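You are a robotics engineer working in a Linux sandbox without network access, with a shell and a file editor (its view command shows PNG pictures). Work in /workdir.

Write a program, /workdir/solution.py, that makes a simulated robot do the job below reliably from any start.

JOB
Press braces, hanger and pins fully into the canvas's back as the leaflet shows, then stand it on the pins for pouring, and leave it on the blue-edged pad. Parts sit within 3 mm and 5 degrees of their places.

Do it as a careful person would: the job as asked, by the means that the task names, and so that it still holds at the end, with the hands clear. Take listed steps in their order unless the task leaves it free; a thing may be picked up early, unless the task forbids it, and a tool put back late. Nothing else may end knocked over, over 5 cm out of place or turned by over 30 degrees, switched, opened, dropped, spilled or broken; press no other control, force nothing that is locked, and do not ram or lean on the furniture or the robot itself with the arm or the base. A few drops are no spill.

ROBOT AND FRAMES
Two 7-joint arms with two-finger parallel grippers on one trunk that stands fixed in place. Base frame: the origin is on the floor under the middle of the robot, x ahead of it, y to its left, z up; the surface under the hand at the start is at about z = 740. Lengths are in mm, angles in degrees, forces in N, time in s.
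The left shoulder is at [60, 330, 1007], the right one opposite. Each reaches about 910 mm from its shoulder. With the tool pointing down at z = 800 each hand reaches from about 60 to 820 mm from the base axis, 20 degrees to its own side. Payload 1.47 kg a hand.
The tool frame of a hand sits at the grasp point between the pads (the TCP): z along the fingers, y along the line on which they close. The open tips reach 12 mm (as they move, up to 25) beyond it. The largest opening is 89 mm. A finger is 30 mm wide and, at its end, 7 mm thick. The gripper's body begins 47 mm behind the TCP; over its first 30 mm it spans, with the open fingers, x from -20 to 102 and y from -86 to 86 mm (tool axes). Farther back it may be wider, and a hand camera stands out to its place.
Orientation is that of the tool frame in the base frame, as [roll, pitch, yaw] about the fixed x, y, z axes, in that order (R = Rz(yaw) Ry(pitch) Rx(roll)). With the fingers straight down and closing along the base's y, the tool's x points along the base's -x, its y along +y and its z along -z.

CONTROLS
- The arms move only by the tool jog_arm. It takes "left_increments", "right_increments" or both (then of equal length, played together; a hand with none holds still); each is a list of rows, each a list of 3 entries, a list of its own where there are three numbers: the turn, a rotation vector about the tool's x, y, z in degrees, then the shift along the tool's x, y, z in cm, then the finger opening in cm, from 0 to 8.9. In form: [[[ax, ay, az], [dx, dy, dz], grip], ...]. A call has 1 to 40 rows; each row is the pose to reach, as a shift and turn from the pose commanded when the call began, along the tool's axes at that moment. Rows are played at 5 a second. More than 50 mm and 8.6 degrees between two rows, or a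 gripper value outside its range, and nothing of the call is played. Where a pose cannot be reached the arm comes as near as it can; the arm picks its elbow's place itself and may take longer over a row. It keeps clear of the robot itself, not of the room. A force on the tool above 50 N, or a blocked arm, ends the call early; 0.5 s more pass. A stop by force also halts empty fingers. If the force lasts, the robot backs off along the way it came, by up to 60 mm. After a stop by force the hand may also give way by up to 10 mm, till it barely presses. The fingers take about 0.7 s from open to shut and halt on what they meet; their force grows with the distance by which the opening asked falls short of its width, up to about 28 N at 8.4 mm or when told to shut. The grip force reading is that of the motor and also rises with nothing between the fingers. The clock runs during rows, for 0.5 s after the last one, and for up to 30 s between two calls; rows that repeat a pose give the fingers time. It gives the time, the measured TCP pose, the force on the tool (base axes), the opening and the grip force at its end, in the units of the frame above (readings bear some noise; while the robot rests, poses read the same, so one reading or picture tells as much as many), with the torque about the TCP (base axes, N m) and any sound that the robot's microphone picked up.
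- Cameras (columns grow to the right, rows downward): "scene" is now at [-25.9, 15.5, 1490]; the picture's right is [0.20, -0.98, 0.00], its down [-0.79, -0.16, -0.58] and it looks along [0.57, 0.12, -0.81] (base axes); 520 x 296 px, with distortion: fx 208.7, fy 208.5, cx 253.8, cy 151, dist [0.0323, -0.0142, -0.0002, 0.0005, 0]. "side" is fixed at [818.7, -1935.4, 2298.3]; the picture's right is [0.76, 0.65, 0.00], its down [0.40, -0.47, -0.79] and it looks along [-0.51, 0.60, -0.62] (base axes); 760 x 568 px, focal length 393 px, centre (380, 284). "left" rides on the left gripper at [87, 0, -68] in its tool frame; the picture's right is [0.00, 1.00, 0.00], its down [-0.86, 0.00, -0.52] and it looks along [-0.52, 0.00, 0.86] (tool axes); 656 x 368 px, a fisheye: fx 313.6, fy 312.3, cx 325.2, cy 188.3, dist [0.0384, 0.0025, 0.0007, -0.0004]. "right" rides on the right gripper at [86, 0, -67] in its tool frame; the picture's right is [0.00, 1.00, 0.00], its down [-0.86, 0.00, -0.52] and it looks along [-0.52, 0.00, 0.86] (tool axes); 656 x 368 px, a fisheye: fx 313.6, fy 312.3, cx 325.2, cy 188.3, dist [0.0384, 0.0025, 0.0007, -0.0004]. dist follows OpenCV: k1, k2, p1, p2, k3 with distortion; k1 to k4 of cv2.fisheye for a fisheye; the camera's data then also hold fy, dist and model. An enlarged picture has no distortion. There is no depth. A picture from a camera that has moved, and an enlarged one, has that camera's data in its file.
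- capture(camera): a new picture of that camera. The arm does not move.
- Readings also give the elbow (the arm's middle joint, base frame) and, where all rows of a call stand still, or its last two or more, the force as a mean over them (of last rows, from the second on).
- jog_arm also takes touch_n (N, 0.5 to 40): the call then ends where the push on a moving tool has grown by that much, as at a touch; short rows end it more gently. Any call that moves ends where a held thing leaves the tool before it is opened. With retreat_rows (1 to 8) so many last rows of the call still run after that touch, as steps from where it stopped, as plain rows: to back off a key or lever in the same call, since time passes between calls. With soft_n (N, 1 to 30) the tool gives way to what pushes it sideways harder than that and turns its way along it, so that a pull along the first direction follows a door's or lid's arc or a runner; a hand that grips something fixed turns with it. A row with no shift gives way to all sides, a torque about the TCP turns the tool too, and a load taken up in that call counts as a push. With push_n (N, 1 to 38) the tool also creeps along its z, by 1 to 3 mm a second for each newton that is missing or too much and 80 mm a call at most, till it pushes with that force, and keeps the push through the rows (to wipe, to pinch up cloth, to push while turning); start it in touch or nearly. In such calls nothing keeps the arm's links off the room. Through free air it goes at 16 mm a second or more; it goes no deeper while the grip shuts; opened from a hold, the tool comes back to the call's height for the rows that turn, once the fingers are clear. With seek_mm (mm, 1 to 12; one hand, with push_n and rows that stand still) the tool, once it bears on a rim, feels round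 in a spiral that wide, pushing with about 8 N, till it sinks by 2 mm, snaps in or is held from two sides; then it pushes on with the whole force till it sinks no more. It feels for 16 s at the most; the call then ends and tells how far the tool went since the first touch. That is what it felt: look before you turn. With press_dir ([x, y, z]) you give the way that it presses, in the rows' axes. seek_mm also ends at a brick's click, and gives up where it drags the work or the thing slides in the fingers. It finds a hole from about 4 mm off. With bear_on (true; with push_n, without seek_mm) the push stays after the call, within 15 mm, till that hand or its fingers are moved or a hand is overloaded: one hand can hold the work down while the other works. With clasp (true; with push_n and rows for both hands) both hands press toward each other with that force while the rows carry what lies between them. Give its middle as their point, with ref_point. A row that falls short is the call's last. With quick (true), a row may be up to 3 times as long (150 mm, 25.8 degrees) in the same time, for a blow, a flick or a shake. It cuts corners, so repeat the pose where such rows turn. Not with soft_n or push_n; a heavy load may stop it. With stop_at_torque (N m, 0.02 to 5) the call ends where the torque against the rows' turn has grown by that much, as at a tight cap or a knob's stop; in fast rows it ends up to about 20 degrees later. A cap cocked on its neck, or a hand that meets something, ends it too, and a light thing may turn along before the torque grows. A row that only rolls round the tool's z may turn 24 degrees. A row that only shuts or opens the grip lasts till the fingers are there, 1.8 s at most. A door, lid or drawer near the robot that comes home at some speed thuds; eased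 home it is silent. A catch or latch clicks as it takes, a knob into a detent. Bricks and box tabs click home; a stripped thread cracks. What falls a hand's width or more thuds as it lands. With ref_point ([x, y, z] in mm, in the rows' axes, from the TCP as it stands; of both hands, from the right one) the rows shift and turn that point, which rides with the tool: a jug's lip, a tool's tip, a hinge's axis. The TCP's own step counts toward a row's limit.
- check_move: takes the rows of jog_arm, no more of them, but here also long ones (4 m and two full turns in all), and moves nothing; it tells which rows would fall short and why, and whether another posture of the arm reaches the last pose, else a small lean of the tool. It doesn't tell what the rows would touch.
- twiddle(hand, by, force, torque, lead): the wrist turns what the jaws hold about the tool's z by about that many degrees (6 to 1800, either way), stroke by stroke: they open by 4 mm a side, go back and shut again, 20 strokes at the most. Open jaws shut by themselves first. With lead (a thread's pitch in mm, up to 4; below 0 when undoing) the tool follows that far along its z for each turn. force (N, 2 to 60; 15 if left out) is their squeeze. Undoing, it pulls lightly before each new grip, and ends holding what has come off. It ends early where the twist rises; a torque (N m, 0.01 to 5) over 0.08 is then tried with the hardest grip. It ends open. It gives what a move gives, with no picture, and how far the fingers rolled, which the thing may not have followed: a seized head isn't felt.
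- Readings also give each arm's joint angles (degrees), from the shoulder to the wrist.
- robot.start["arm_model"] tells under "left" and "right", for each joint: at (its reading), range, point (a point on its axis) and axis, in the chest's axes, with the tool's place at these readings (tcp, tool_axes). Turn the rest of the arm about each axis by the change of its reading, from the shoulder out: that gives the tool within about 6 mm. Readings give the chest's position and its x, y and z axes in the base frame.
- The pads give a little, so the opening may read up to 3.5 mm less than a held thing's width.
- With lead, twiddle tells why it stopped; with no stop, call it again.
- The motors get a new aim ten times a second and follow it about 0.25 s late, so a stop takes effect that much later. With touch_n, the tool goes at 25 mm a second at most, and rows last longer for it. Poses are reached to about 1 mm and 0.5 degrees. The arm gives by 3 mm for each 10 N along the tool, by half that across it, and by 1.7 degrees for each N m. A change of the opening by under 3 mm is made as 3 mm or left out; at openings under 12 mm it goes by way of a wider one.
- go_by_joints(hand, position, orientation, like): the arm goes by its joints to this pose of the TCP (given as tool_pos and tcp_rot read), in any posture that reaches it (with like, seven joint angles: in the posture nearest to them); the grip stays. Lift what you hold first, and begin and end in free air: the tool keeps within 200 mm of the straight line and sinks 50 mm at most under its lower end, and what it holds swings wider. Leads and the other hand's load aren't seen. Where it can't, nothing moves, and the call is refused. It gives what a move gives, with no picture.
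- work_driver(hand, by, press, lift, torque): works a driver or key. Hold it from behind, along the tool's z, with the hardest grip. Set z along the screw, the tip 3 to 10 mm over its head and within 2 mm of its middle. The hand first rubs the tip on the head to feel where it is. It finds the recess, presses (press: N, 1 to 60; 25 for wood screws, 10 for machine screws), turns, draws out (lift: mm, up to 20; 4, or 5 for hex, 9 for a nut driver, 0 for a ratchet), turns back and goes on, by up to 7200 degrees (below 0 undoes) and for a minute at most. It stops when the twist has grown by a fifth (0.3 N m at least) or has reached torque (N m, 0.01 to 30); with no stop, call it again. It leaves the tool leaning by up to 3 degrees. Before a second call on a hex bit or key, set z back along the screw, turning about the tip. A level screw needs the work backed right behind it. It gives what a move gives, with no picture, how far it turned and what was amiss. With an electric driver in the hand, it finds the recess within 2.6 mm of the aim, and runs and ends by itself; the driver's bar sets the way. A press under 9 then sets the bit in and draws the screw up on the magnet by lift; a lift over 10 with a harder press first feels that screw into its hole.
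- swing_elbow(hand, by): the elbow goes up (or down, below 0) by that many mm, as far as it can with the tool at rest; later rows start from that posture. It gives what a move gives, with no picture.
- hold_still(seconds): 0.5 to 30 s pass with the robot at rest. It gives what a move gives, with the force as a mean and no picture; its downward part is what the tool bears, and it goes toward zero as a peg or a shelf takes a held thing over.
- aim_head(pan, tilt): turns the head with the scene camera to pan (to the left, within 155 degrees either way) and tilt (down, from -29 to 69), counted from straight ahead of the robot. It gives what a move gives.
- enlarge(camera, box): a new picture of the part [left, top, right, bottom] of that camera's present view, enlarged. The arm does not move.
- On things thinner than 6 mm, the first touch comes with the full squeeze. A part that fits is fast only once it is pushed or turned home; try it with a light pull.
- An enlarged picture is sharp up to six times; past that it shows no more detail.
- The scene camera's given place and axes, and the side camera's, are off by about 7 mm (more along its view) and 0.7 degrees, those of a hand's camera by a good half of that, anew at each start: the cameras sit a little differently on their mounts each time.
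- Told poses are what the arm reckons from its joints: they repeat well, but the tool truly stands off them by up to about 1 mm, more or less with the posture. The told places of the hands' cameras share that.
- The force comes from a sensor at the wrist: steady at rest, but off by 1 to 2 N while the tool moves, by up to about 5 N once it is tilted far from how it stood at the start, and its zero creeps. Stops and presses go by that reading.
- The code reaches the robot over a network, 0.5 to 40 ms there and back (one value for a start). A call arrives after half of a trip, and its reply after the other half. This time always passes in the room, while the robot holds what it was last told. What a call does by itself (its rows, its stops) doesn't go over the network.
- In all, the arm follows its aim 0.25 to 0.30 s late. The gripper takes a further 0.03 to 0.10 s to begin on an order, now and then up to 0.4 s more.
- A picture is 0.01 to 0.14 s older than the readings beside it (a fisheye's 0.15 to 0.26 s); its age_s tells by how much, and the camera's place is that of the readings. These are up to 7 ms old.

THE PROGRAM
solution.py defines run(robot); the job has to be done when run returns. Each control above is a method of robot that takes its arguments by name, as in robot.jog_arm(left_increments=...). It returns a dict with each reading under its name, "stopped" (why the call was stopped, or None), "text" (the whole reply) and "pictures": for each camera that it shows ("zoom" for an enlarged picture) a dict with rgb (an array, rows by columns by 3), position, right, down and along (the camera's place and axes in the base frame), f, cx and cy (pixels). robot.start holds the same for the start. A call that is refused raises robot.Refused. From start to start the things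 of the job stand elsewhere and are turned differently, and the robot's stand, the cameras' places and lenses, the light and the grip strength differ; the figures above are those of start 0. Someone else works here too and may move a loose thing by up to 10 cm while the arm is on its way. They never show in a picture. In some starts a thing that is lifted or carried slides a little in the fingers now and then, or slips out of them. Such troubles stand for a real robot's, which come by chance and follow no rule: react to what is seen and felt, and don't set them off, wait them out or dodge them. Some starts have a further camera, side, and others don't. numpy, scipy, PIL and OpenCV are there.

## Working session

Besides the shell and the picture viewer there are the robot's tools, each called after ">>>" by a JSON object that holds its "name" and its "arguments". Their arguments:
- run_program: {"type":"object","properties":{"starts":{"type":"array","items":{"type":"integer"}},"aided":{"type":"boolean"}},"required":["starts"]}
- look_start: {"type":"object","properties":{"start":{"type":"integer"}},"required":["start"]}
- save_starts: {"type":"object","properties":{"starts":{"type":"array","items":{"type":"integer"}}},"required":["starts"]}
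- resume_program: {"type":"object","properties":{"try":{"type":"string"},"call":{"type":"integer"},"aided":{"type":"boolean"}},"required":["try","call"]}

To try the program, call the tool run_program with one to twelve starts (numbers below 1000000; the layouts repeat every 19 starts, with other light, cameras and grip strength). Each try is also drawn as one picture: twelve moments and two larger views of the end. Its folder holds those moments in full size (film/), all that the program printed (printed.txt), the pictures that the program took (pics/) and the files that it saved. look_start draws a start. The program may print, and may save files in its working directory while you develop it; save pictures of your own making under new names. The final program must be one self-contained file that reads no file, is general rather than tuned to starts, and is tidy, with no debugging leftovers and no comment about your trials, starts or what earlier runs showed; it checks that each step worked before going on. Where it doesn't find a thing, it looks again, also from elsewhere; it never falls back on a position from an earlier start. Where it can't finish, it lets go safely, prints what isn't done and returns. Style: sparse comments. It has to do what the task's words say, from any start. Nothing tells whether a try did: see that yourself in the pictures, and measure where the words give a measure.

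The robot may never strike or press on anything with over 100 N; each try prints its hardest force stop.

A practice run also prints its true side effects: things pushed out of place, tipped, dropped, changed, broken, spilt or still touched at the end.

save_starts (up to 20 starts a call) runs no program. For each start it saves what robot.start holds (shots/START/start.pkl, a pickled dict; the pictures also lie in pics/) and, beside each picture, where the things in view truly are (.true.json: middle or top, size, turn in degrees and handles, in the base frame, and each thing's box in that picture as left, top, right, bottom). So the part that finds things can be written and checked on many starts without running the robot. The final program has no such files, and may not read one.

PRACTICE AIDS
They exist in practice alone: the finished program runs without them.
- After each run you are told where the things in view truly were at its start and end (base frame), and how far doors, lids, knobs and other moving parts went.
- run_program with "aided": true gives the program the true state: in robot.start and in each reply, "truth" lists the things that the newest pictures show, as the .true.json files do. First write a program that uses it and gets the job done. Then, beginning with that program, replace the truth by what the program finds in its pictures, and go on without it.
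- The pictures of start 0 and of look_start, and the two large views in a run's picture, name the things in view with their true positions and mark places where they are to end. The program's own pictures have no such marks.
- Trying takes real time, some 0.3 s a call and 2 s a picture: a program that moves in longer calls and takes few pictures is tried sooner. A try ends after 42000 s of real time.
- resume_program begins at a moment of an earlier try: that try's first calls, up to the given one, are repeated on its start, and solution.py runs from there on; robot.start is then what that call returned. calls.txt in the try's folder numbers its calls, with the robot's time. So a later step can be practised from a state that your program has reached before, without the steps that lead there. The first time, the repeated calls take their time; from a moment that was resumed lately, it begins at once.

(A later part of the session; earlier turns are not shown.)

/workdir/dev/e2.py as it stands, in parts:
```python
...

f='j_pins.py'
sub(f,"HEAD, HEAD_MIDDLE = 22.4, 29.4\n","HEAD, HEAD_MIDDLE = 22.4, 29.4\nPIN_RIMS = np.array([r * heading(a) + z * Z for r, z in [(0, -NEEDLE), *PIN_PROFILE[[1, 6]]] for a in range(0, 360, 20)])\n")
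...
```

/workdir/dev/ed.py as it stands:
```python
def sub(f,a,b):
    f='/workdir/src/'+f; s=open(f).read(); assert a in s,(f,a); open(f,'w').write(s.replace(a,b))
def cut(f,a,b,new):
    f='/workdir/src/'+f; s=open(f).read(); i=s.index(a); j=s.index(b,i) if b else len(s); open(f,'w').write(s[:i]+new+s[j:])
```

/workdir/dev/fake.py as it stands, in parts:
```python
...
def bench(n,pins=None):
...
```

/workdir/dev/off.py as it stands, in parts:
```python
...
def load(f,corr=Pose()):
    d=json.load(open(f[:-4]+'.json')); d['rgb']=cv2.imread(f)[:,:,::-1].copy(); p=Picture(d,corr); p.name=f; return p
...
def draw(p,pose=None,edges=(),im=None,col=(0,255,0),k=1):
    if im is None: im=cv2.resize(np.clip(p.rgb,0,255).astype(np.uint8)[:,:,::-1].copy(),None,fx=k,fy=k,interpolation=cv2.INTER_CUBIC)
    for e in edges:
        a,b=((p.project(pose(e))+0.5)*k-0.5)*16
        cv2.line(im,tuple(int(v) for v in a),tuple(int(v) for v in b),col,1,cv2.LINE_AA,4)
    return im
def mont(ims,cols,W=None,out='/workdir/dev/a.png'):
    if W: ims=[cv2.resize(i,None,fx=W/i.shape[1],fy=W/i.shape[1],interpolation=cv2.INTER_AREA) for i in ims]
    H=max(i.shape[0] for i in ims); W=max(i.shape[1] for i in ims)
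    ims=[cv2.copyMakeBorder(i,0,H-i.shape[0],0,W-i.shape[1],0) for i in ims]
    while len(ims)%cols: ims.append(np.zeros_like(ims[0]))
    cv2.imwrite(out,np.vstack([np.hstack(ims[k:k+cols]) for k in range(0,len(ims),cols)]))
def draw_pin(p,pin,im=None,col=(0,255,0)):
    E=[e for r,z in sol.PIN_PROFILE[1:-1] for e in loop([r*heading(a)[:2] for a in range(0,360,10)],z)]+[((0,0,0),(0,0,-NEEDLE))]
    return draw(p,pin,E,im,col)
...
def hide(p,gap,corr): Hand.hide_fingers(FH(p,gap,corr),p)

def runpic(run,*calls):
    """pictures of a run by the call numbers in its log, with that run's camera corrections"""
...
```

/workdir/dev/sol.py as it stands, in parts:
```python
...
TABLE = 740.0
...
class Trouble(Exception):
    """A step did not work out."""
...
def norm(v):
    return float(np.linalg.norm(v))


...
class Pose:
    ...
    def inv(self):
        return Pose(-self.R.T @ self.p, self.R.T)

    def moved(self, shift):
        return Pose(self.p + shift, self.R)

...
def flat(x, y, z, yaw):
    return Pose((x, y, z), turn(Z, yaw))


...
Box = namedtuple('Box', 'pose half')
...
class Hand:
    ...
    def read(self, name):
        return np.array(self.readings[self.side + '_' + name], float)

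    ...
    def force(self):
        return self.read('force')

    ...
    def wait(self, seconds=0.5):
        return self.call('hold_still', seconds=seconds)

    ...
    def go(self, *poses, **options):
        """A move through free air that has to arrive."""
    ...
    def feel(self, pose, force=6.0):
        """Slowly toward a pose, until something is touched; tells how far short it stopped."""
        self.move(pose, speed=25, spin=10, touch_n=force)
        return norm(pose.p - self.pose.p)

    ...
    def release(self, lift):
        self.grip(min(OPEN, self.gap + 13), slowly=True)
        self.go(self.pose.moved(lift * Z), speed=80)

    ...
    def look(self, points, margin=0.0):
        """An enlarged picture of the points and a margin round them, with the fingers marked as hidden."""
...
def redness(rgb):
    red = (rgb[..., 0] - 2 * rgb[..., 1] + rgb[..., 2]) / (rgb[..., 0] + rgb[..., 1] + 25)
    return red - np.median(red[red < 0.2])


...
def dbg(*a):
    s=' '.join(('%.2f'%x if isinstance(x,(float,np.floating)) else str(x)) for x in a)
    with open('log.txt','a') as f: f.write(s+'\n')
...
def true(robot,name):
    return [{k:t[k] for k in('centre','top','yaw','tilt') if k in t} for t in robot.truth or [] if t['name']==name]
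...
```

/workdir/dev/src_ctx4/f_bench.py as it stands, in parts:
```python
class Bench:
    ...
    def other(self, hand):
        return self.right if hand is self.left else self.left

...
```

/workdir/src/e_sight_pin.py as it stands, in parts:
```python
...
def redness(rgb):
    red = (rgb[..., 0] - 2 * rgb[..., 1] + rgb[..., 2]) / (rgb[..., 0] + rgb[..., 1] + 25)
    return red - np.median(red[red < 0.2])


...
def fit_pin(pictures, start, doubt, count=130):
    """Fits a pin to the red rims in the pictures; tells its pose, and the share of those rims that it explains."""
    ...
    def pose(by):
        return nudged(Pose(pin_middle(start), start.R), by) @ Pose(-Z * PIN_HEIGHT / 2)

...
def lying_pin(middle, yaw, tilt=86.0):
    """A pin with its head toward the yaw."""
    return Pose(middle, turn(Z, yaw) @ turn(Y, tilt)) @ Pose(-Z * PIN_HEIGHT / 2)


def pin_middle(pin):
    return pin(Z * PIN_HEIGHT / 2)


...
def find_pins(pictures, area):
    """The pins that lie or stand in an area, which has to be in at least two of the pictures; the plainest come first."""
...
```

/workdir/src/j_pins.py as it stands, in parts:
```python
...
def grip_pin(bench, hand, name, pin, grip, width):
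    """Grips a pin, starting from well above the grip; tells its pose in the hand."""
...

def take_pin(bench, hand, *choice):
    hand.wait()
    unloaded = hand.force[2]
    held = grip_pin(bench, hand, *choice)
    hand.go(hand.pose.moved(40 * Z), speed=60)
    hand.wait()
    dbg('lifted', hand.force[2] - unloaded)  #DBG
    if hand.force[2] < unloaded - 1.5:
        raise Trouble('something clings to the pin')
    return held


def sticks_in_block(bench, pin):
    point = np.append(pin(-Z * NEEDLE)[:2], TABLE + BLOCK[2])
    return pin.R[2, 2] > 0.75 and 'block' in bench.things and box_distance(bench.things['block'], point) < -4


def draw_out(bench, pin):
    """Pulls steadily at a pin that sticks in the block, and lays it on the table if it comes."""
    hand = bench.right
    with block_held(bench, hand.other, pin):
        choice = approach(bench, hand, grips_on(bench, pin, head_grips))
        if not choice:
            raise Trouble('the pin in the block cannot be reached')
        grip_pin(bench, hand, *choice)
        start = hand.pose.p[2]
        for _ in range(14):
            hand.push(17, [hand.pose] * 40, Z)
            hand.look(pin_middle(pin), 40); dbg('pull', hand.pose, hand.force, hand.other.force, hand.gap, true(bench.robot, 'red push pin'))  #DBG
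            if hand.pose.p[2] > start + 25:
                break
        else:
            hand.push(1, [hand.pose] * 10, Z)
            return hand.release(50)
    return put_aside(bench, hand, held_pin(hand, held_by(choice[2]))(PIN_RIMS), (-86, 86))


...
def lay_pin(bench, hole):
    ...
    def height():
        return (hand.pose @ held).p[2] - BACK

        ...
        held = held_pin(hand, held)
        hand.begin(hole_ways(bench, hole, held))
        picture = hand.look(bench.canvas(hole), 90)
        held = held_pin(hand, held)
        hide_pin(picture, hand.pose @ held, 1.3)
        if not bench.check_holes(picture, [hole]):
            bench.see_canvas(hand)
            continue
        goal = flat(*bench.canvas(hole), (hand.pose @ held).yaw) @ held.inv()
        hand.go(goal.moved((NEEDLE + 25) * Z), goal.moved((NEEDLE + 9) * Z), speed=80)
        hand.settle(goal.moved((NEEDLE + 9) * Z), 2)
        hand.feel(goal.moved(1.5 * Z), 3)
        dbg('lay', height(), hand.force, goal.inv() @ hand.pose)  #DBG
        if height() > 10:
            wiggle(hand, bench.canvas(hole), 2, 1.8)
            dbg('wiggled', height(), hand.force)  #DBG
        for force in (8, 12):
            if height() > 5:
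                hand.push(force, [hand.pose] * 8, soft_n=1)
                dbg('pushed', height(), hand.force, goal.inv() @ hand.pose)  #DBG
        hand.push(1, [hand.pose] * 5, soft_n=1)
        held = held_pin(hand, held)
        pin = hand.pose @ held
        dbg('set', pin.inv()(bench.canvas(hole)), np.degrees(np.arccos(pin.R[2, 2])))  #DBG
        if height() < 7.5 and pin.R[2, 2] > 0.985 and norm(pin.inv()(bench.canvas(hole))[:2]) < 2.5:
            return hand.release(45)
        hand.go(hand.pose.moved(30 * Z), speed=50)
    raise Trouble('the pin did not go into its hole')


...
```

View /workdir/dev/a.png

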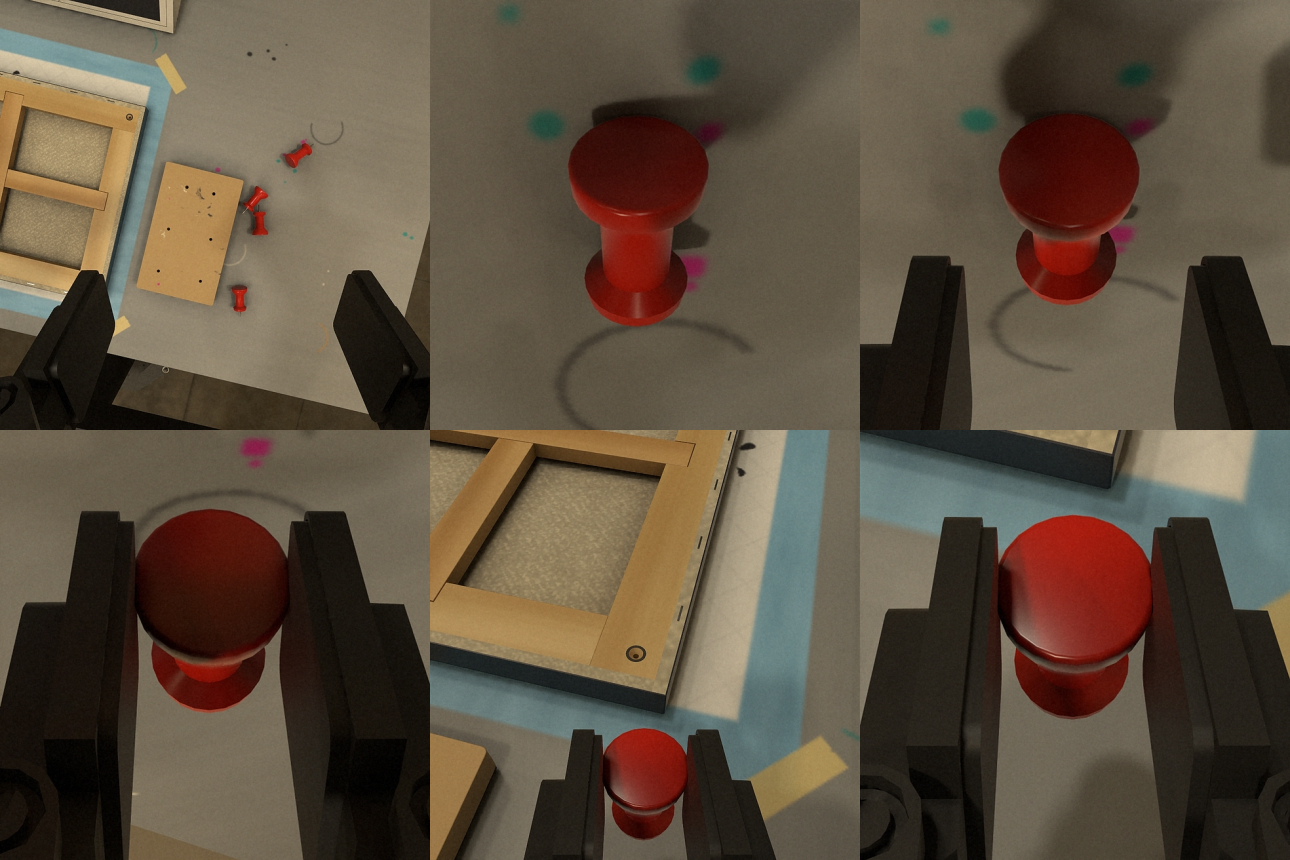

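```bash
cd /workdir; python3 - <<'E'
import glob,re
for d in sorted(glob.glob('runs/03[2-9]_*')+glob.glob('runs/04*')):
    L=[l for l in open(d+'/log.txt') if not l.startswith('  #')]
    cur=None
    for i,l in enumerate(L):
        if l.startswith('lay ') and '<' in l and 'out' not in l: cur=[float(l.split()[1])]
        elif cur and l.startswith(('wiggled','pushed')): cur.append(float(l.split()[1]))
        elif cur and l.startswith('set '):
            nxt=[x for x in L[i+1:i+5] if x.startswith('press')]
            print(d[5:],cur,'sink %.1f'%(cur[0]-cur[-1]),l.strip()[4:],'proud',nxt[0].split()[-1] if nxt else None); cur=None
E
cd dev; cat > /tmp/t.py <<'E'
from off import *
p=runpic('041',540)[0]
for uv in ((425,200),(405,405),(320,260),(320,360),(320,460),(180,190),(100,300)): print(uv,p.rgb[uv[1]-2:uv[1]+3,uv[0]-2:uv[0]+3].mean((0,1)))
E
./py /tmp/t.py
```

```text
033_start10 [7.58, 5.85, 4.62] sink 3.0 [ 0.4   0.41 -4.67] 0.72 proud 4.69
033_start10 [8.37, 5.93, 5.0] sink 3.4 [ 0.51 -0.27 -4.86] 0.39 proud 5.18
033_start10 [10.27, 10.61, 8.8, 6.88] sink 3.4 [ 0.4   0.77 -7.07] 0.69 proud 5.98
033_start10 [8.36, 6.66, 4.59] sink 3.8 [ 0.17  0.6  -4.56] 1.01 proud 5.94
033_start11 [8.91, 5.81, 5.37] sink 3.5 [ 1.08 -1.26 -5.54] 0.76 proud 5.48
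033_start11 [7.96, -1.73] sink 9.7 [-0.03 -1.76 -2.36] 1.18 proud None
033_start13 [12.04, 10.93, 9.85, 7.58] sink 4.5 [ 3.12 -0.91 -7.41] 4.67 proud None
033_start13 [11.29, 10.75, 9.37, 7.43] sink 3.9 [-0.26 -2.02 -7.13] 0.23 proud 6.68
033_start13 [14.01, 13.3, 12.08, 9.19] sink 4.8 [ 4.36 -0.91 -7.75] 9.66 proud None
033_start13 [10.22, 10.09, 8.44, 6.42] sink 3.8 [-0.03 -1.3  -6.27] 1.07 proud 5.80
033_start13 [8.82, 6.66, 5.7] sink 3.1 [ 0.31 -0.13 -5.  ] 0.21 proud 5.89
033_start13 [9.11, 6.6, 5.4] sink 3.7 [ 0.84 -0.05 -5.37] 0.22 proud 5.26
033_start14 [10.94, 11.04, 8.53, 8.05] sink 2.9 [ 0.69  1.46 -7.99] 0.37 proud None
033_start14 [10.23, 10.52, 7.72, 6.96] sink 3.3 [ 0.87  1.53 -7.07] 0.35 proud 6.18
033_start14 [7.49, 5.17, 4.42] sink 3.1 [ 0.51  0.5  -4.28] 1.42 proud 4.89
033_start14 [7.56, 4.19] sink 3.4 [-0.64  0.17 -3.9 ] 0.95 proud 5.39
033_start14 [9.42, 6.4, 5.7] sink 3.7 [-0.04  0.4  -5.75] 0.71 proud 5.67
033_start15 [3.71] sink 0.0 [-0.78  0.12 -3.64] 0.33 proud 7.58
033_start15 [4.34] sink 0.0 [-0.25  0.26 -4.59] 0.08 proud None
033_start15 [9.85, 7.62, 5.25] sink 4.6 [ 1.42  0.47 -4.93] 0.30 proud 5.67
033_start15 [4.65] sink 0.0 [ 0.36  0.08 -4.98] 0.59 proud 8.58
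033_start15 [3.93] sink 0.0 [-0.98  0.15 -7.53] 0.66 proud None
033_start15 [1.52] sink 0.0 [-0.98 -0.3  -4.26] 1.70 proud 10.27
033_start5 [8.36, 6.31, 5.87] sink 2.5 [ 0.29  0.92 -5.83] 1.06 proud 6.03
033_start5 [3.11] sink 0.0 [-1.06  0.42 -3.03] 1.80 proud 9.09
033_start5 [7.53, 4.25] sink 3.3 [ 0.1   1.37 -4.14] 1.46 proud 4.89
033_start5 [5.6, 4.97] sink 0.6 [-0.6  -0.09 -4.99] 1.70 proud 8.19
033_start6 [8.55, 7.57, 5.64] sink 2.9 [ 0.14  0.26 -5.93] 1.55 proud 6.13
033_start6 [7.33, 4.8] sink 2.5 [ 0.45 -0.58 -4.75] 0.40 proud 6.69
033_start6 [9.33, 6.23, 5.83] sink 3.5 [ 0.02  0.3  -5.79] 0.86 proud 5.79
033_start6 [8.62, 5.56, 4.16] sink 4.5 [ 1.16  0.74 -3.3 ] 0.87 proud 5.09
033_start7 [8.09, 6.52, 5.98] sink 2.1 [ 0.29  1.08 -5.76] 0.95 proud 6.67
033_start7 [5.8, 3.08] sink 2.7 [-0.09 -0.34 -2.91] 0.60 proud 7.08
033_start7 [8.84, 6.19, 5.46] sink 3.4 [-0.49  0.33 -5.45] 1.23 proud 4.89
033_start7 [8.47, 7.28, 5.66] sink 2.8 [ 0.45  0.39 -5.67] 0.44 proud 6.20
033_start8 [8.38, 6.72, 4.64] sink 3.7 [-0.27 -0.89 -4.39] 0.38 proud 6.58
033_start8 [10.66, 10.26, 9.22, 7.11] sink 3.5 [ 2.63 -0.53 -6.99] 1.87 proud None
033_start8 [9.8, 8.69, 6.6] sink 3.2 [ 1.1  -0.06 -6.3 ] 1.20 proud 6.69
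033_start8 [8.86, 5.57, 5.02] sink 3.8 [ 0.39 -0.92 -5.24] 0.59 proud 6.19
033_start8 [7.04, 5.43, 4.54] sink 2.5 [ 0.81  0.45 -4.26] 0.83 proud 4.69
037_start11 [8.45, 6.28, 5.68] sink 2.8 [ 0.76 -0.44 -5.59] 1.19 proud 5.18
038_start11 [10.02, 7.99, 6.18, 5.55] sink 4.5 [ 0.62 -0.68 -5.65] 0.79 proud 5.38
039_start11 [8.22, 6.26, 5.47] sink 2.8 [ 0.7  -0.18 -5.68] 1.34 proud 5.28
040_start11 [8.2, 5.64, 5.21] sink 3.0 [ 0.63  0.26 -4.99] 0.49 proud 5.28
041_start11 [12.63, 10.12, 9.68, 9.01] sink 3.6 [ 1.3   0.49 -8.57] 3.81 proud None
041_start11 [10.07, 7.62, 6.82, 6.03] sink 4.0 [ 0.51 -0.86 -6.14] 1.91 proud 4.68
(425, 200) [60.    9.6  27.76]
(405, 405) [124.28  27.52  65.48]
(320, 260) [64.16 14.68  9.08]
(320, 360) [137.8   23.44   9.72]
(320, 460) [126.52  49.6   38.16]
(180, 190) [33.76 72.92 58.36]
(100, 300) [97.08 87.28 69.8 ]
```

```bash
cd /workdir/dev; cat > /tmp/t.py <<'E'
from off import *
import re
for d in sorted(glob.glob('/workdir/runs/010_*')):
    f=sorted(glob.glob(d+'/pics/*zoom.png'))[-3]; p=load(f); r,g,b=np.moveaxis(cv2.GaussianBlur(p.rgb,(0,0),1),-1,0)
    m=redness(p.rgb)>0.3; ratio=((b-g)/np.maximum(r-g,1))[m]
    print(d[-7:],'grey',np.median(p.rgb.reshape(-1,3),0),'n',m.sum(),np.histogram(ratio,[-1,-.2,-.1,0,.1,.15,.2,.25,.3,.4,.5,2])[0])
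E
./py /tmp/t.py
```

```text
_start0 grey [113. 107.  92.] n 3337 [   8 1461 1764    3    0    0   10   26   64    1    0]
start11 grey [120. 110.  88.] n 3254 [ 272 2472  337    5   20   29   40   47   26    0    0]
start12 grey [119. 104.  85.] n 2080 [  51 1463  278    3   16   41   75   78   75    0    0]
start13 grey [102.  93.  72.] n 1641 [ 198 1254   75   26   24   19   27   18    0    0    0]
start14 grey [161. 147. 126.] n 2512 [  39  949 1420    2    0    5   35   29   33    0    0]
start16 grey [125. 112.  93.] n 2724 [  12 1615  866    0    4   21   54   65   87    0    0]
start17 grey [136. 124. 107.] n 1135 [  5 460 487   5   1   3  19  46 105   4   0]
start24 grey [126. 116.  97.] n 3099 [   4 1488 1462    1    0    5   27   37   74    1    0]
_start4 grey [134. 123. 104.] n 3286 [  66 1841 1190    5    2   14   26   38   88   12    0]
_start6 grey [137. 126. 105.] n 1331 [  9 797 306   0   0  12  45  49 112   0   0]
_start7 grey [135. 118.  96.] n 3928 [  97 2615  961   14   31   37   48   70   55    0    0]
_start8 grey [148. 143. 122.] n 1745 [ 19 870 695   0   0  14  19  24  63  41   0]
```

```bash
cd /workdir; cat > /tmp/e.py <<'E'
from ed import *
sub('e_sight_pin.py','''    red = (rgb[..., 0] - 2 * rgb[..., 1] + rgb[..., 2]) / (rgb[..., 0] + rgb[..., 1] + 25)
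''','''    """High for red, but not for wood or magenta."""
    r, g, b = np.moveaxis(rgb, -1, 0)
    red = np.minimum(r - 2 * g + b, np.maximum(r + g / 2 - 2 * b, 0)) / (r + g + 25)
''')
sub('j_pins.py','''        goal = flat(*bench.canvas(hole), (hand.pose @ held).yaw) @ held.inv()
''','''        goal, unloaded = flat(*bench.canvas(hole), (hand.pose @ held).yaw) @ held.inv(), hand.force[2]
''')
cut('j_pins.py','        if height() < 7.5 and pin.R','    raise Trouble(\'the pin did not go','''        if height() < 10 and pin.R[2, 2] > 0.98 and norm(pin.inv()(bench.canvas(hole))[:2]) < 3:
            return hand.release(45)
        pushed = hand.pose
        if clings(hand, 20, unloaded - 1):
            hand.feel(pushed.moved(2 * Z))
            return hand.release(45)
''')
cut('j_pins.py','def take_pin(','def sticks_in_block(','''def clings(hand, lift, lightest):
    """Lifts the held pin; tells whether a heavier thing comes with it."""
    hand.go(hand.pose.moved(lift * Z), speed=50)
    hand.wait()
    dbg('lifted', hand.force[2] - lightest)  #DBG
    return hand.force[2] < lightest


def take_pin(bench, hand, *choice):
    hand.wait()
    unloaded = hand.force[2]
    held = grip_pin(bench, hand, *choice)
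    if clings(hand, 35, unloaded - 1.5):
        raise Trouble('something clings to the pin')
    return held


''')
sub('j_pins.py',"hand.look(pin_middle(pin), 40); dbg('pull', hand.pose, hand.force, hand.other.force, hand.gap, true(bench.robot, 'red push pin'))","dbg('pull', hand.pose, hand.force, hand.other.force, hand.gap)")
E
cd dev; ./py /tmp/e.py; cd ..; python3 dev/build.py; cd dev; cat > /tmp/t.py <<'E'
from off import *
import time
P=runpic('041',540,543)
pin=lying_pin(np.array([623.31,-316.58,748.87]),139.99,85.47)
s,sh=fit_pin(P,pin,(4,4,4,6,6,.01)); print(pin_middle(s),sh)
P2=runpic('041',524,528,532)
for q in P2: hide(q,88.8,Pose((1,0,0)))
t=time.time();print([pin_middle(p) for p in find_pins(P2,Box(flat(515,-220,TABLE,0),(270,200)))],time.time()-t)
mont([draw_pin(p,s) for p in P]+[cv2.cvtColor(np.clip(redness(P[0].rgb)*800,0,255).astype(np.uint8),cv2.COLOR_GRAY2BGR)],3,400)
E
./py /tmp/t.py
```

```text
[ 621.96 -317.1   752.4 ] 0.9002193816112815
pin [ 407.07 -284.59  752.06] 15.642824112737213 87.47075119707279 0.8792948645781035
pin [ 517.07 -286.64  752.04] -164.16796885028631 86.16520271429982 0.7310774935932588
pin [ 548.73 -272.04  751.67] -27.136836370213935 87.60615367986132 0.8756619876654448
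pin [ 623.7  -317.12  750.35] 140.10440856852696 86.08039550467956 0.8961529061381505
[array([ 407.07, -284.59,  752.06]), array([ 517.07, -286.64,  752.04]), array([ 548.73, -272.04,  751.67]), array([ 623.7 , -317.12,  750.35])] 1.284468173980713
```

View /workdir/dev/a.png

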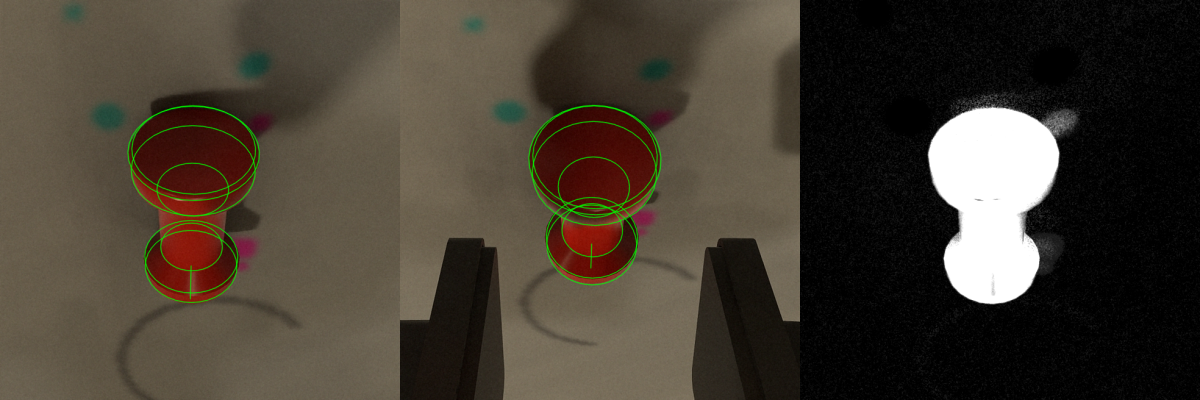

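```bash
cd /workdir
cd dev; grep -n -E "TROUBLE|^hanger" ../runs/033_start9/log.txt | cut -c1-250 | head -12; cat > /tmp/t.py <<'E'
from off import *
import re
P=runpic('033_start9',293,418,426)
L=open('/workdir/runs/033_start10/log.txt').read().split('\n')
i=[k for k,l in enumerate(L) if l.startswith('hanger <')][0]; c1=int(re.findall(r'#(\d+)',L[i-1])[0])
i=[k for k,l in enumerate(L) if l.startswith('canvas ')][-1]; c2=int(re.findall(r'#(\d+)',L[i-1])[0])
i=[k for k,l in enumerate(L) if l.startswith('press ') and 'hanger' in l][0]; c3=int([re.findall(r'#(\d+) pic',l) for l in L[:i] if ' pic ' in l][-1][0])
P+=runpic('033_start10',c1,c2,c3)
mont([draw(p) for p in P],3,520)
E
./py /tmp/t.py
```

```text
91:hangers [([341.0, -426.0, 752.0], 0.72), ([341.0, -426.0, 752.0], 0.71), ([288.0, -226.0, 752.0], 0.31), ([288.0, -264.0, 752.0], 0.26), ([288.0, -177.0, 752.0], 0.25), ([289.0, -374.0, 752.0], 0.21), ([570.0, -262.0, 752.0], 0.17), ([571.0, -324.
97:hanger <[ 341.3 -425.7  752. ] [ 0.   0.  -1.4]> <[ 340.6 -427.8  752. ] [-0.  -0.  -1.7]> 0.84 [{'centre': [340.0, -419.0, 746.0], 'yaw': -1.0, 'tilt': 90}]
265:hangers [([341.0, -426.0, 752.0], 0.73), ([341.0, -426.0, 752.0], 0.73), ([646.0, -142.0, 752.0], 0.38), ([289.0, -288.0, 752.0], 0.3), ([287.0, -231.0, 752.0], 0.25), ([289.0, -248.0, 752.0], 0.24), ([287.0, -265.0, 752.0], 0.21), ([570.0, -262.
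271:hanger <[ 341.2 -425.7  752. ] [ 0.   0.  -1.4]> <[ 340.7 -427.7  752. ] [-0.  -0.  -1.7]> 0.85 [{'centre': [340.0, -419.0, 746.0], 'yaw': -1.0, 'tilt': 90}]
288:TROUBLE fitting the hanger the hanger slipped in the fingers call 264
318:hangers [([347.0, -338.0, 752.0], 0.44), ([340.0, -348.0, 752.0], 0.4), ([646.0, -143.0, 752.0], 0.38), ([288.0, -248.0, 752.0], 0.32), ([288.0, -225.0, 752.0], 0.3), ([289.0, -186.0, 752.0], 0.26), ([288.0, -268.0, 752.0], 0.26), ([570.0, -262.0
322:hanger <[ 346.7 -337.6  752. ] [ -0.    0.  144.7]> <[ 337.8 -349.8  752. ] [  0.    0.  -32.3]> 0.49 [{'centre': [341.0, -420.0, 837.0], 'yaw': -2.0, 'tilt': 91}]
327:hanger <[ 646.1 -142.6  752. ] [-0.  0. 84.]> <[ 617.6 -161.2  752. ] [ 0.  0. -0.]> 0.53 [{'centre': [341.0, -420.0, 837.0], 'yaw': -2.0, 'tilt': 91}]
338:hangers [([732.0, 18.0, 752.0], 0.32), ([729.0, 243.0, 752.0], 0.3), ([731.0, 18.0, 752.0], 0.3), ([731.0, 18.0, 752.0], 0.3), ([769.0, 194.0, 752.0], 0.29), ([286.0, 29.0, 752.0], 0.28), ([726.0, -122.0, 752.0], 0.24), ([747.0, 69.0, 752.0], 0.2
343:hanger <[732.2  17.7 752. ] [   0.    -0.  -179.7]> <[702.1  -7.1 752. ] [  0.   -0.  -89.8]> 0.69 [{'centre': [341.0, -420.0, 837.0], 'yaw': -2.0, 'tilt': 91}]
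359:hangers [([646.0, -142.0, 752.0], 0.43), ([340.0, -347.0, 752.0], 0.38), ([339.0, -347.0, 752.0], 0.36), ([286.0, -149.0, 752.0], 0.27), ([289.0, -175.0, 752.0], 0.24), ([290.0, -249.0, 752.0], 0.24), ([287.0, -264.0, 752.0], 0.21), ([570.0, -262
364:hanger <[ 646.2 -142.   752. ] [-0.  0. 85.]> <[ 617.4 -161.1  752. ] [ 0.  0. -0.]> 0.52 [{'centre': [341.0, -420.0, 837.0], 'yaw': -2.0, 'tilt': 91}]
```

View /workdir/dev/a.png

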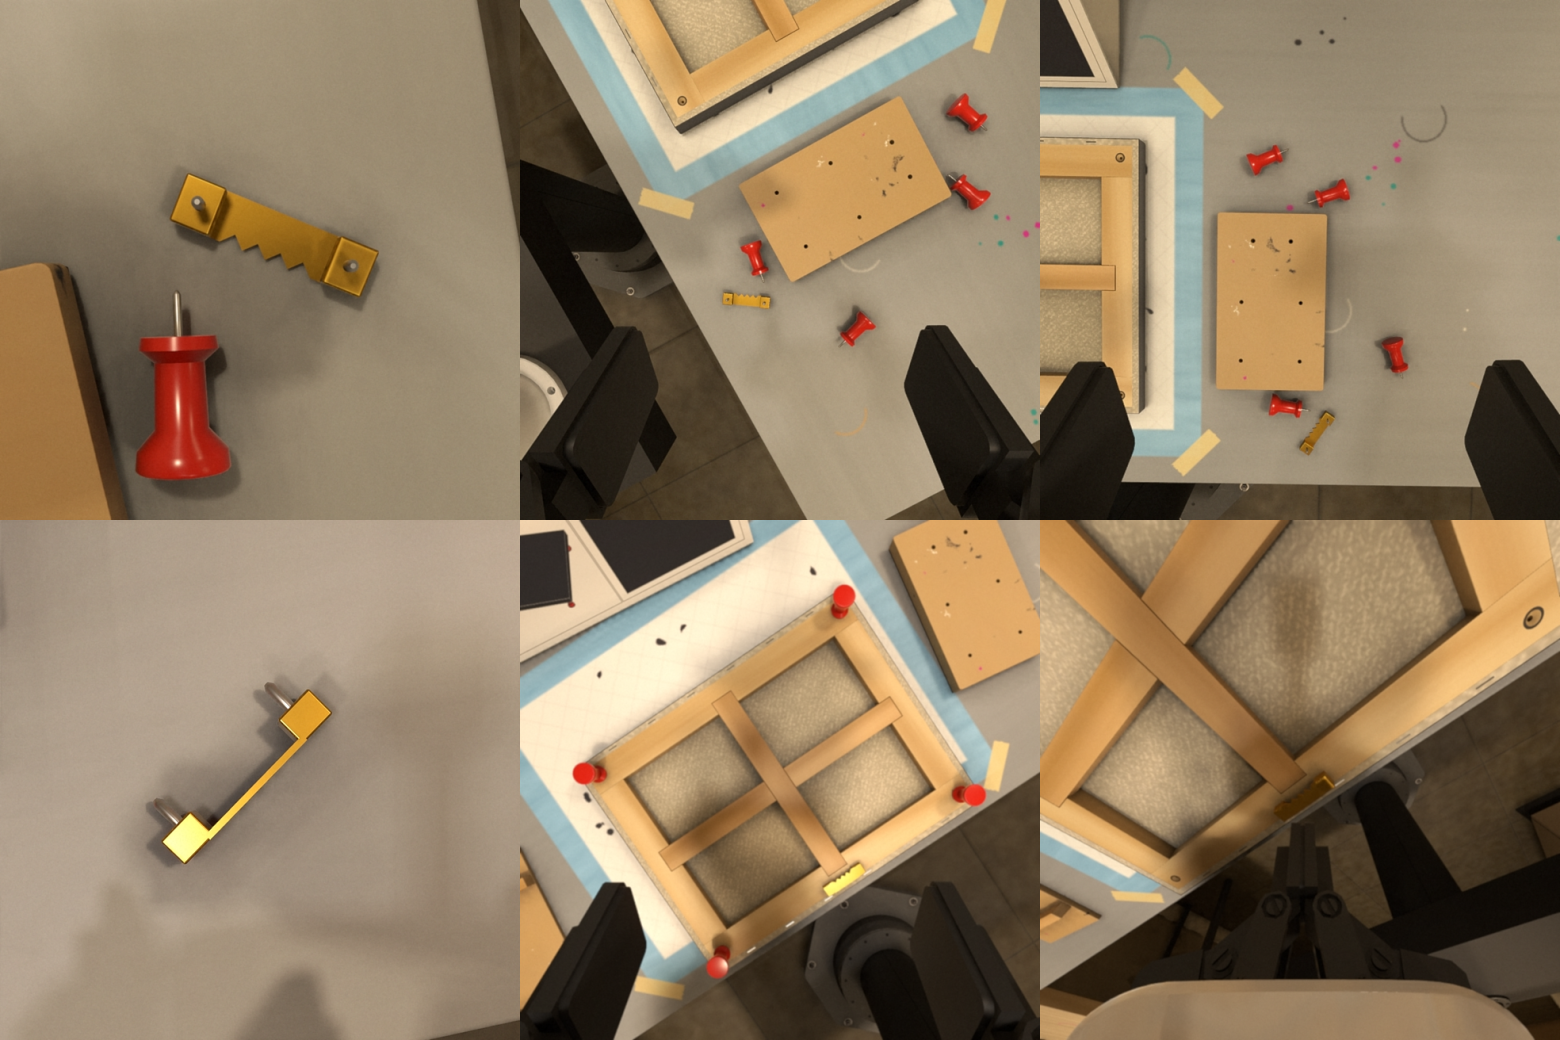

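```bash
cd /workdir/dev; cat > /tmp/t.py <<'E'
from off import *
import re
def brass(rgb):
    r,g,b=np.moveaxis(rgb,-1,0); return (g-b)/(r+20)
ims=[]
for n in (5,6,7,8,10,13,14,15):
    run='033_start%d'%n
    L=open('/workdir/runs/%s/log.txt'%run).read().split('\n')
    def before(i): return int([re.findall(r'#(\d+) pic',l) for l in L[:i] if ' pic ' in l][-1][0])
    i=[k for k,l in enumerate(L) if l.startswith('hangers')][0]; c1=before(i)
    i=[k for k,l in enumerate(L) if l.startswith('canvas ')][-1]; c2=before(i)
    for p in runpic(run,c1,c2):
        y=brass(cv2.GaussianBlur(p.rgb,(0,0),.8))
        im=cv2.applyColorMap(np.clip((y-.2)/.35*255,0,255).astype(np.uint8),cv2.COLORMAP_INFERNO)
        ims.append(im)
mont(ims,4,390)
E
./py /tmp/t.py
```

```text
(no output)
```

View /workdir/dev/a.png

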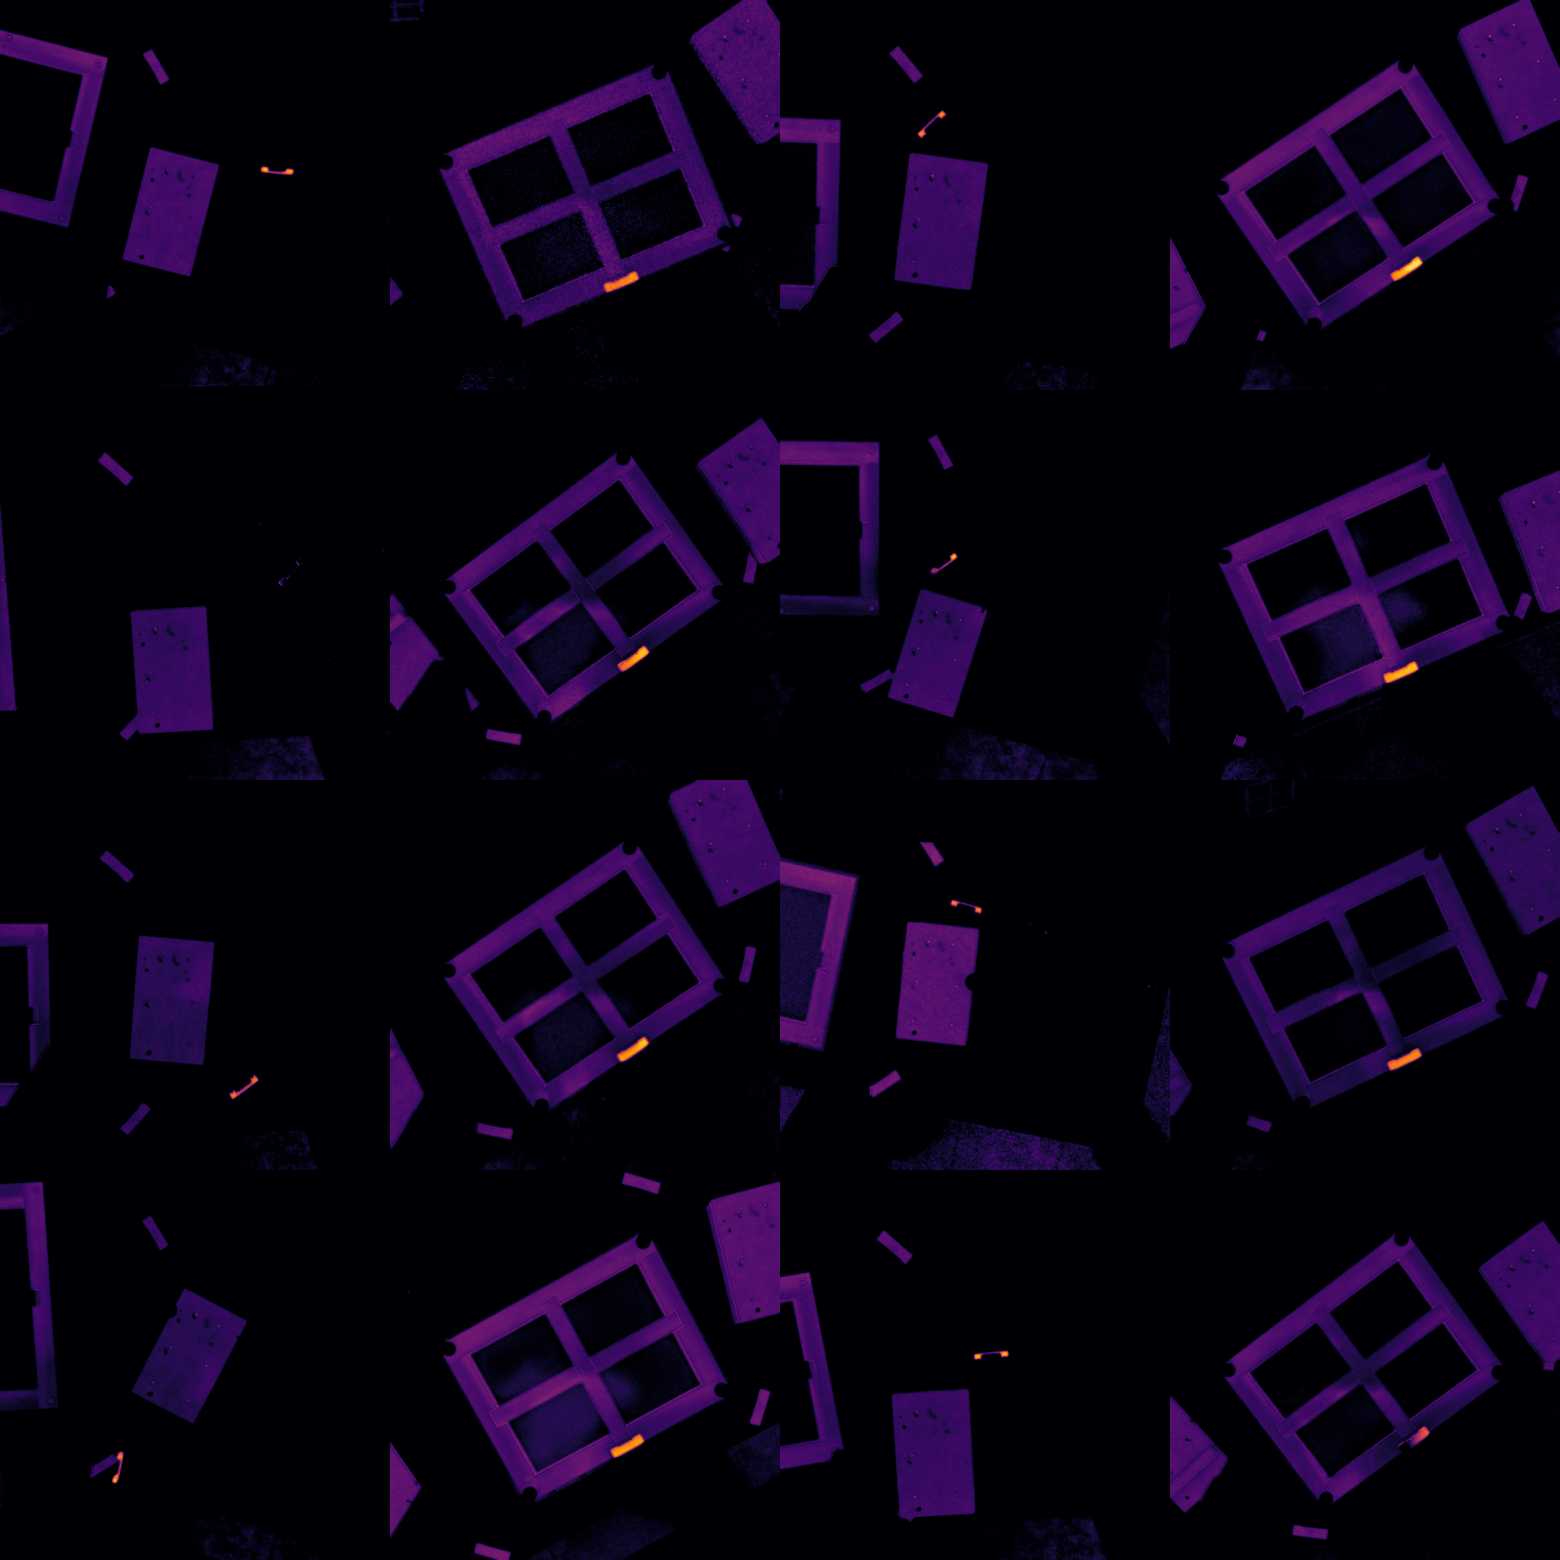

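```bash
cd /workdir; python3 - <<'E'
import glob,re
for d in sorted(glob.glob('runs/03[0-3]_*')):
    L=open(d+'/log.txt').read().split('\n')
    for i,l in enumerate(L):
        if l.startswith('TROUBLE') and ('slipped' in l or 'shifted' in l):
            M=[x for x in L[:i] if x.startswith('  #') and ' pic ' not in x]
            side=M[-1].split()[3]
            M=[x for x in M if x.split()[3]==side]
            k=len(M)-2
            g=lambda x: float(re.findall(r' g ([\d.]+)',x)[0])
            while k>0 and abs(g(M[k])-g(M[-2]))<2: k-=1
            f=lambda x: re.sub(r'\] \[.*','',x).split(' ',3)[3]
            print(d[5:],l[8:70],'| gripped',f(M[k+1]),'| before',f(M[-2]),'| at',f(M[-1]),'g',g(M[-1]))
E
```

```text
032_start2 fitting the third pin the pin slipped in the fingers call 593 | gripped 767s jog r [383.6, -189.9, 768.8 | before 772s go_ r [626.0, -424.2, 869.8 | at 774s jog r [625.5, -425.5, 819.8 g 0.0
033_start11 fitting the second pin the pin slipped in the fingers call 612 | gripped 785s jog r [503.7, -152.1, 811.6 | before 805s jog r [464.3, 51.7, 1055.1 | at 807s jog r [463.0, 52.2, 1083.2 g 22.1
033_start11 fitting the second pin the pin has shifted in the fingers call | gripped 1279s jog r [500.2, -292.8, 773.3 | before 1279s jog r [500.2, -292.8, 773.3 | at 1280s jog r [500.3, -292.5, 823.0 g 22.3
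033_start15 standing the canvas on its pins the canvas slipped in the fing | gripped 1013s jog r [593.5, -176.7, 767.9 | before 1013s jog r [593.5, -176.7, 767.9 | at 1018s jog r [502.8, -112.9, 960.1 g 0.0
033_start15 standing the canvas on its pins the canvas slipped in the fing | gripped 1050s jog l [468.3, -5.6, 768.1 | before 1050s jog l [468.3, -5.6, 768.1 | at 1052s jog l [396.6, -62.6, 790.0 g 0.0
033_start5 fitting the first pin the pin slipped in the fingers call 404 | gripped 554s jog r [535.4, -244.9, 769.2 | before 562s go_ r [638.6, 56.2, 939.9 | at 564s jog r [636.9, 56.3, 831.9 g 0.0
033_start6 standing the canvas on its pins the canvas slipped in the fing | gripped 1033s jog r [707.0, -107.1, 768.3 | before 1033s jog r [707.0, -107.1, 768.3 | at 1034s jog r [695.6, -96.1, 824.8 g 0.0
033_start6 standing the canvas on its pins the canvas slipped in the fing | gripped 1105s jog r [704.1, -104.8, 768.2 | before 1105s jog r [704.1, -104.8, 768.2 | at 1106s jog r [694.3, -93.9, 825.0 g 0.0
033_start6 standing the canvas on its pins the canvas slipped in the fing | gripped 1224s jog r [704.5, -105.4, 768.1 | before 1224s jog r [704.5, -105.4, 768.1 | at 1226s jog r [706.7, -93.9, 824.7 g 0.0
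033_start7 standing the canvas on its pins the canvas slipped in the fing | gripped 1055s jog r [523.9, -36.3, 1013.3 | before 1055s jog r [523.9, -36.3, 1013.3 | at 1068s jog r [671.9, 0.8, 1034.0 g 0.0
033_start8 fitting the long brace the long brace slipped in the fingers c | gripped 200s jog l [635.5, 511.1, 785.6 | before 200s jog l [635.5, 511.1, 785.6 | at 201s jog l [608.0, 469.7, 808.8 g 0.0
033_start8 fitting the fourth pin the canvas slipped in the fingers call  | gripped 846s jog l [383.1, 236.9, 768.3 | before 846s jog l [383.1, 236.9, 768.3 | at 848s jog l [407.2, 169.0, 805.2 g 0.0
033_start8 standing the canvas on its pins the canvas slipped in the fing | gripped 1053s jog l [525.6, 209.6, 768.3 | before 1053s jog l [525.6, 209.6, 768.3 | at 1055s jog l [499.9, 237.2, 804.5 g 0.0
033_start8 standing the canvas on its pins the canvas slipped in the fing | gripped 1145s jog l [478.9, 129.2, 1013.3 | before 1145s jog l [478.9, 129.2, 1013.3 | at 1156s jog l [527.7, 133.6, 1034.0 g 0.0
033_start9 fitting the hanger the hanger slipped in the fingers call 264 | gripped 345s jog r [341.6, -423.9, 764.5 | before 349s jog r [342.2, -424.4, 871.1 | at 350s go_ r [342.4, -424.1, 871.0 g 0.0
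```

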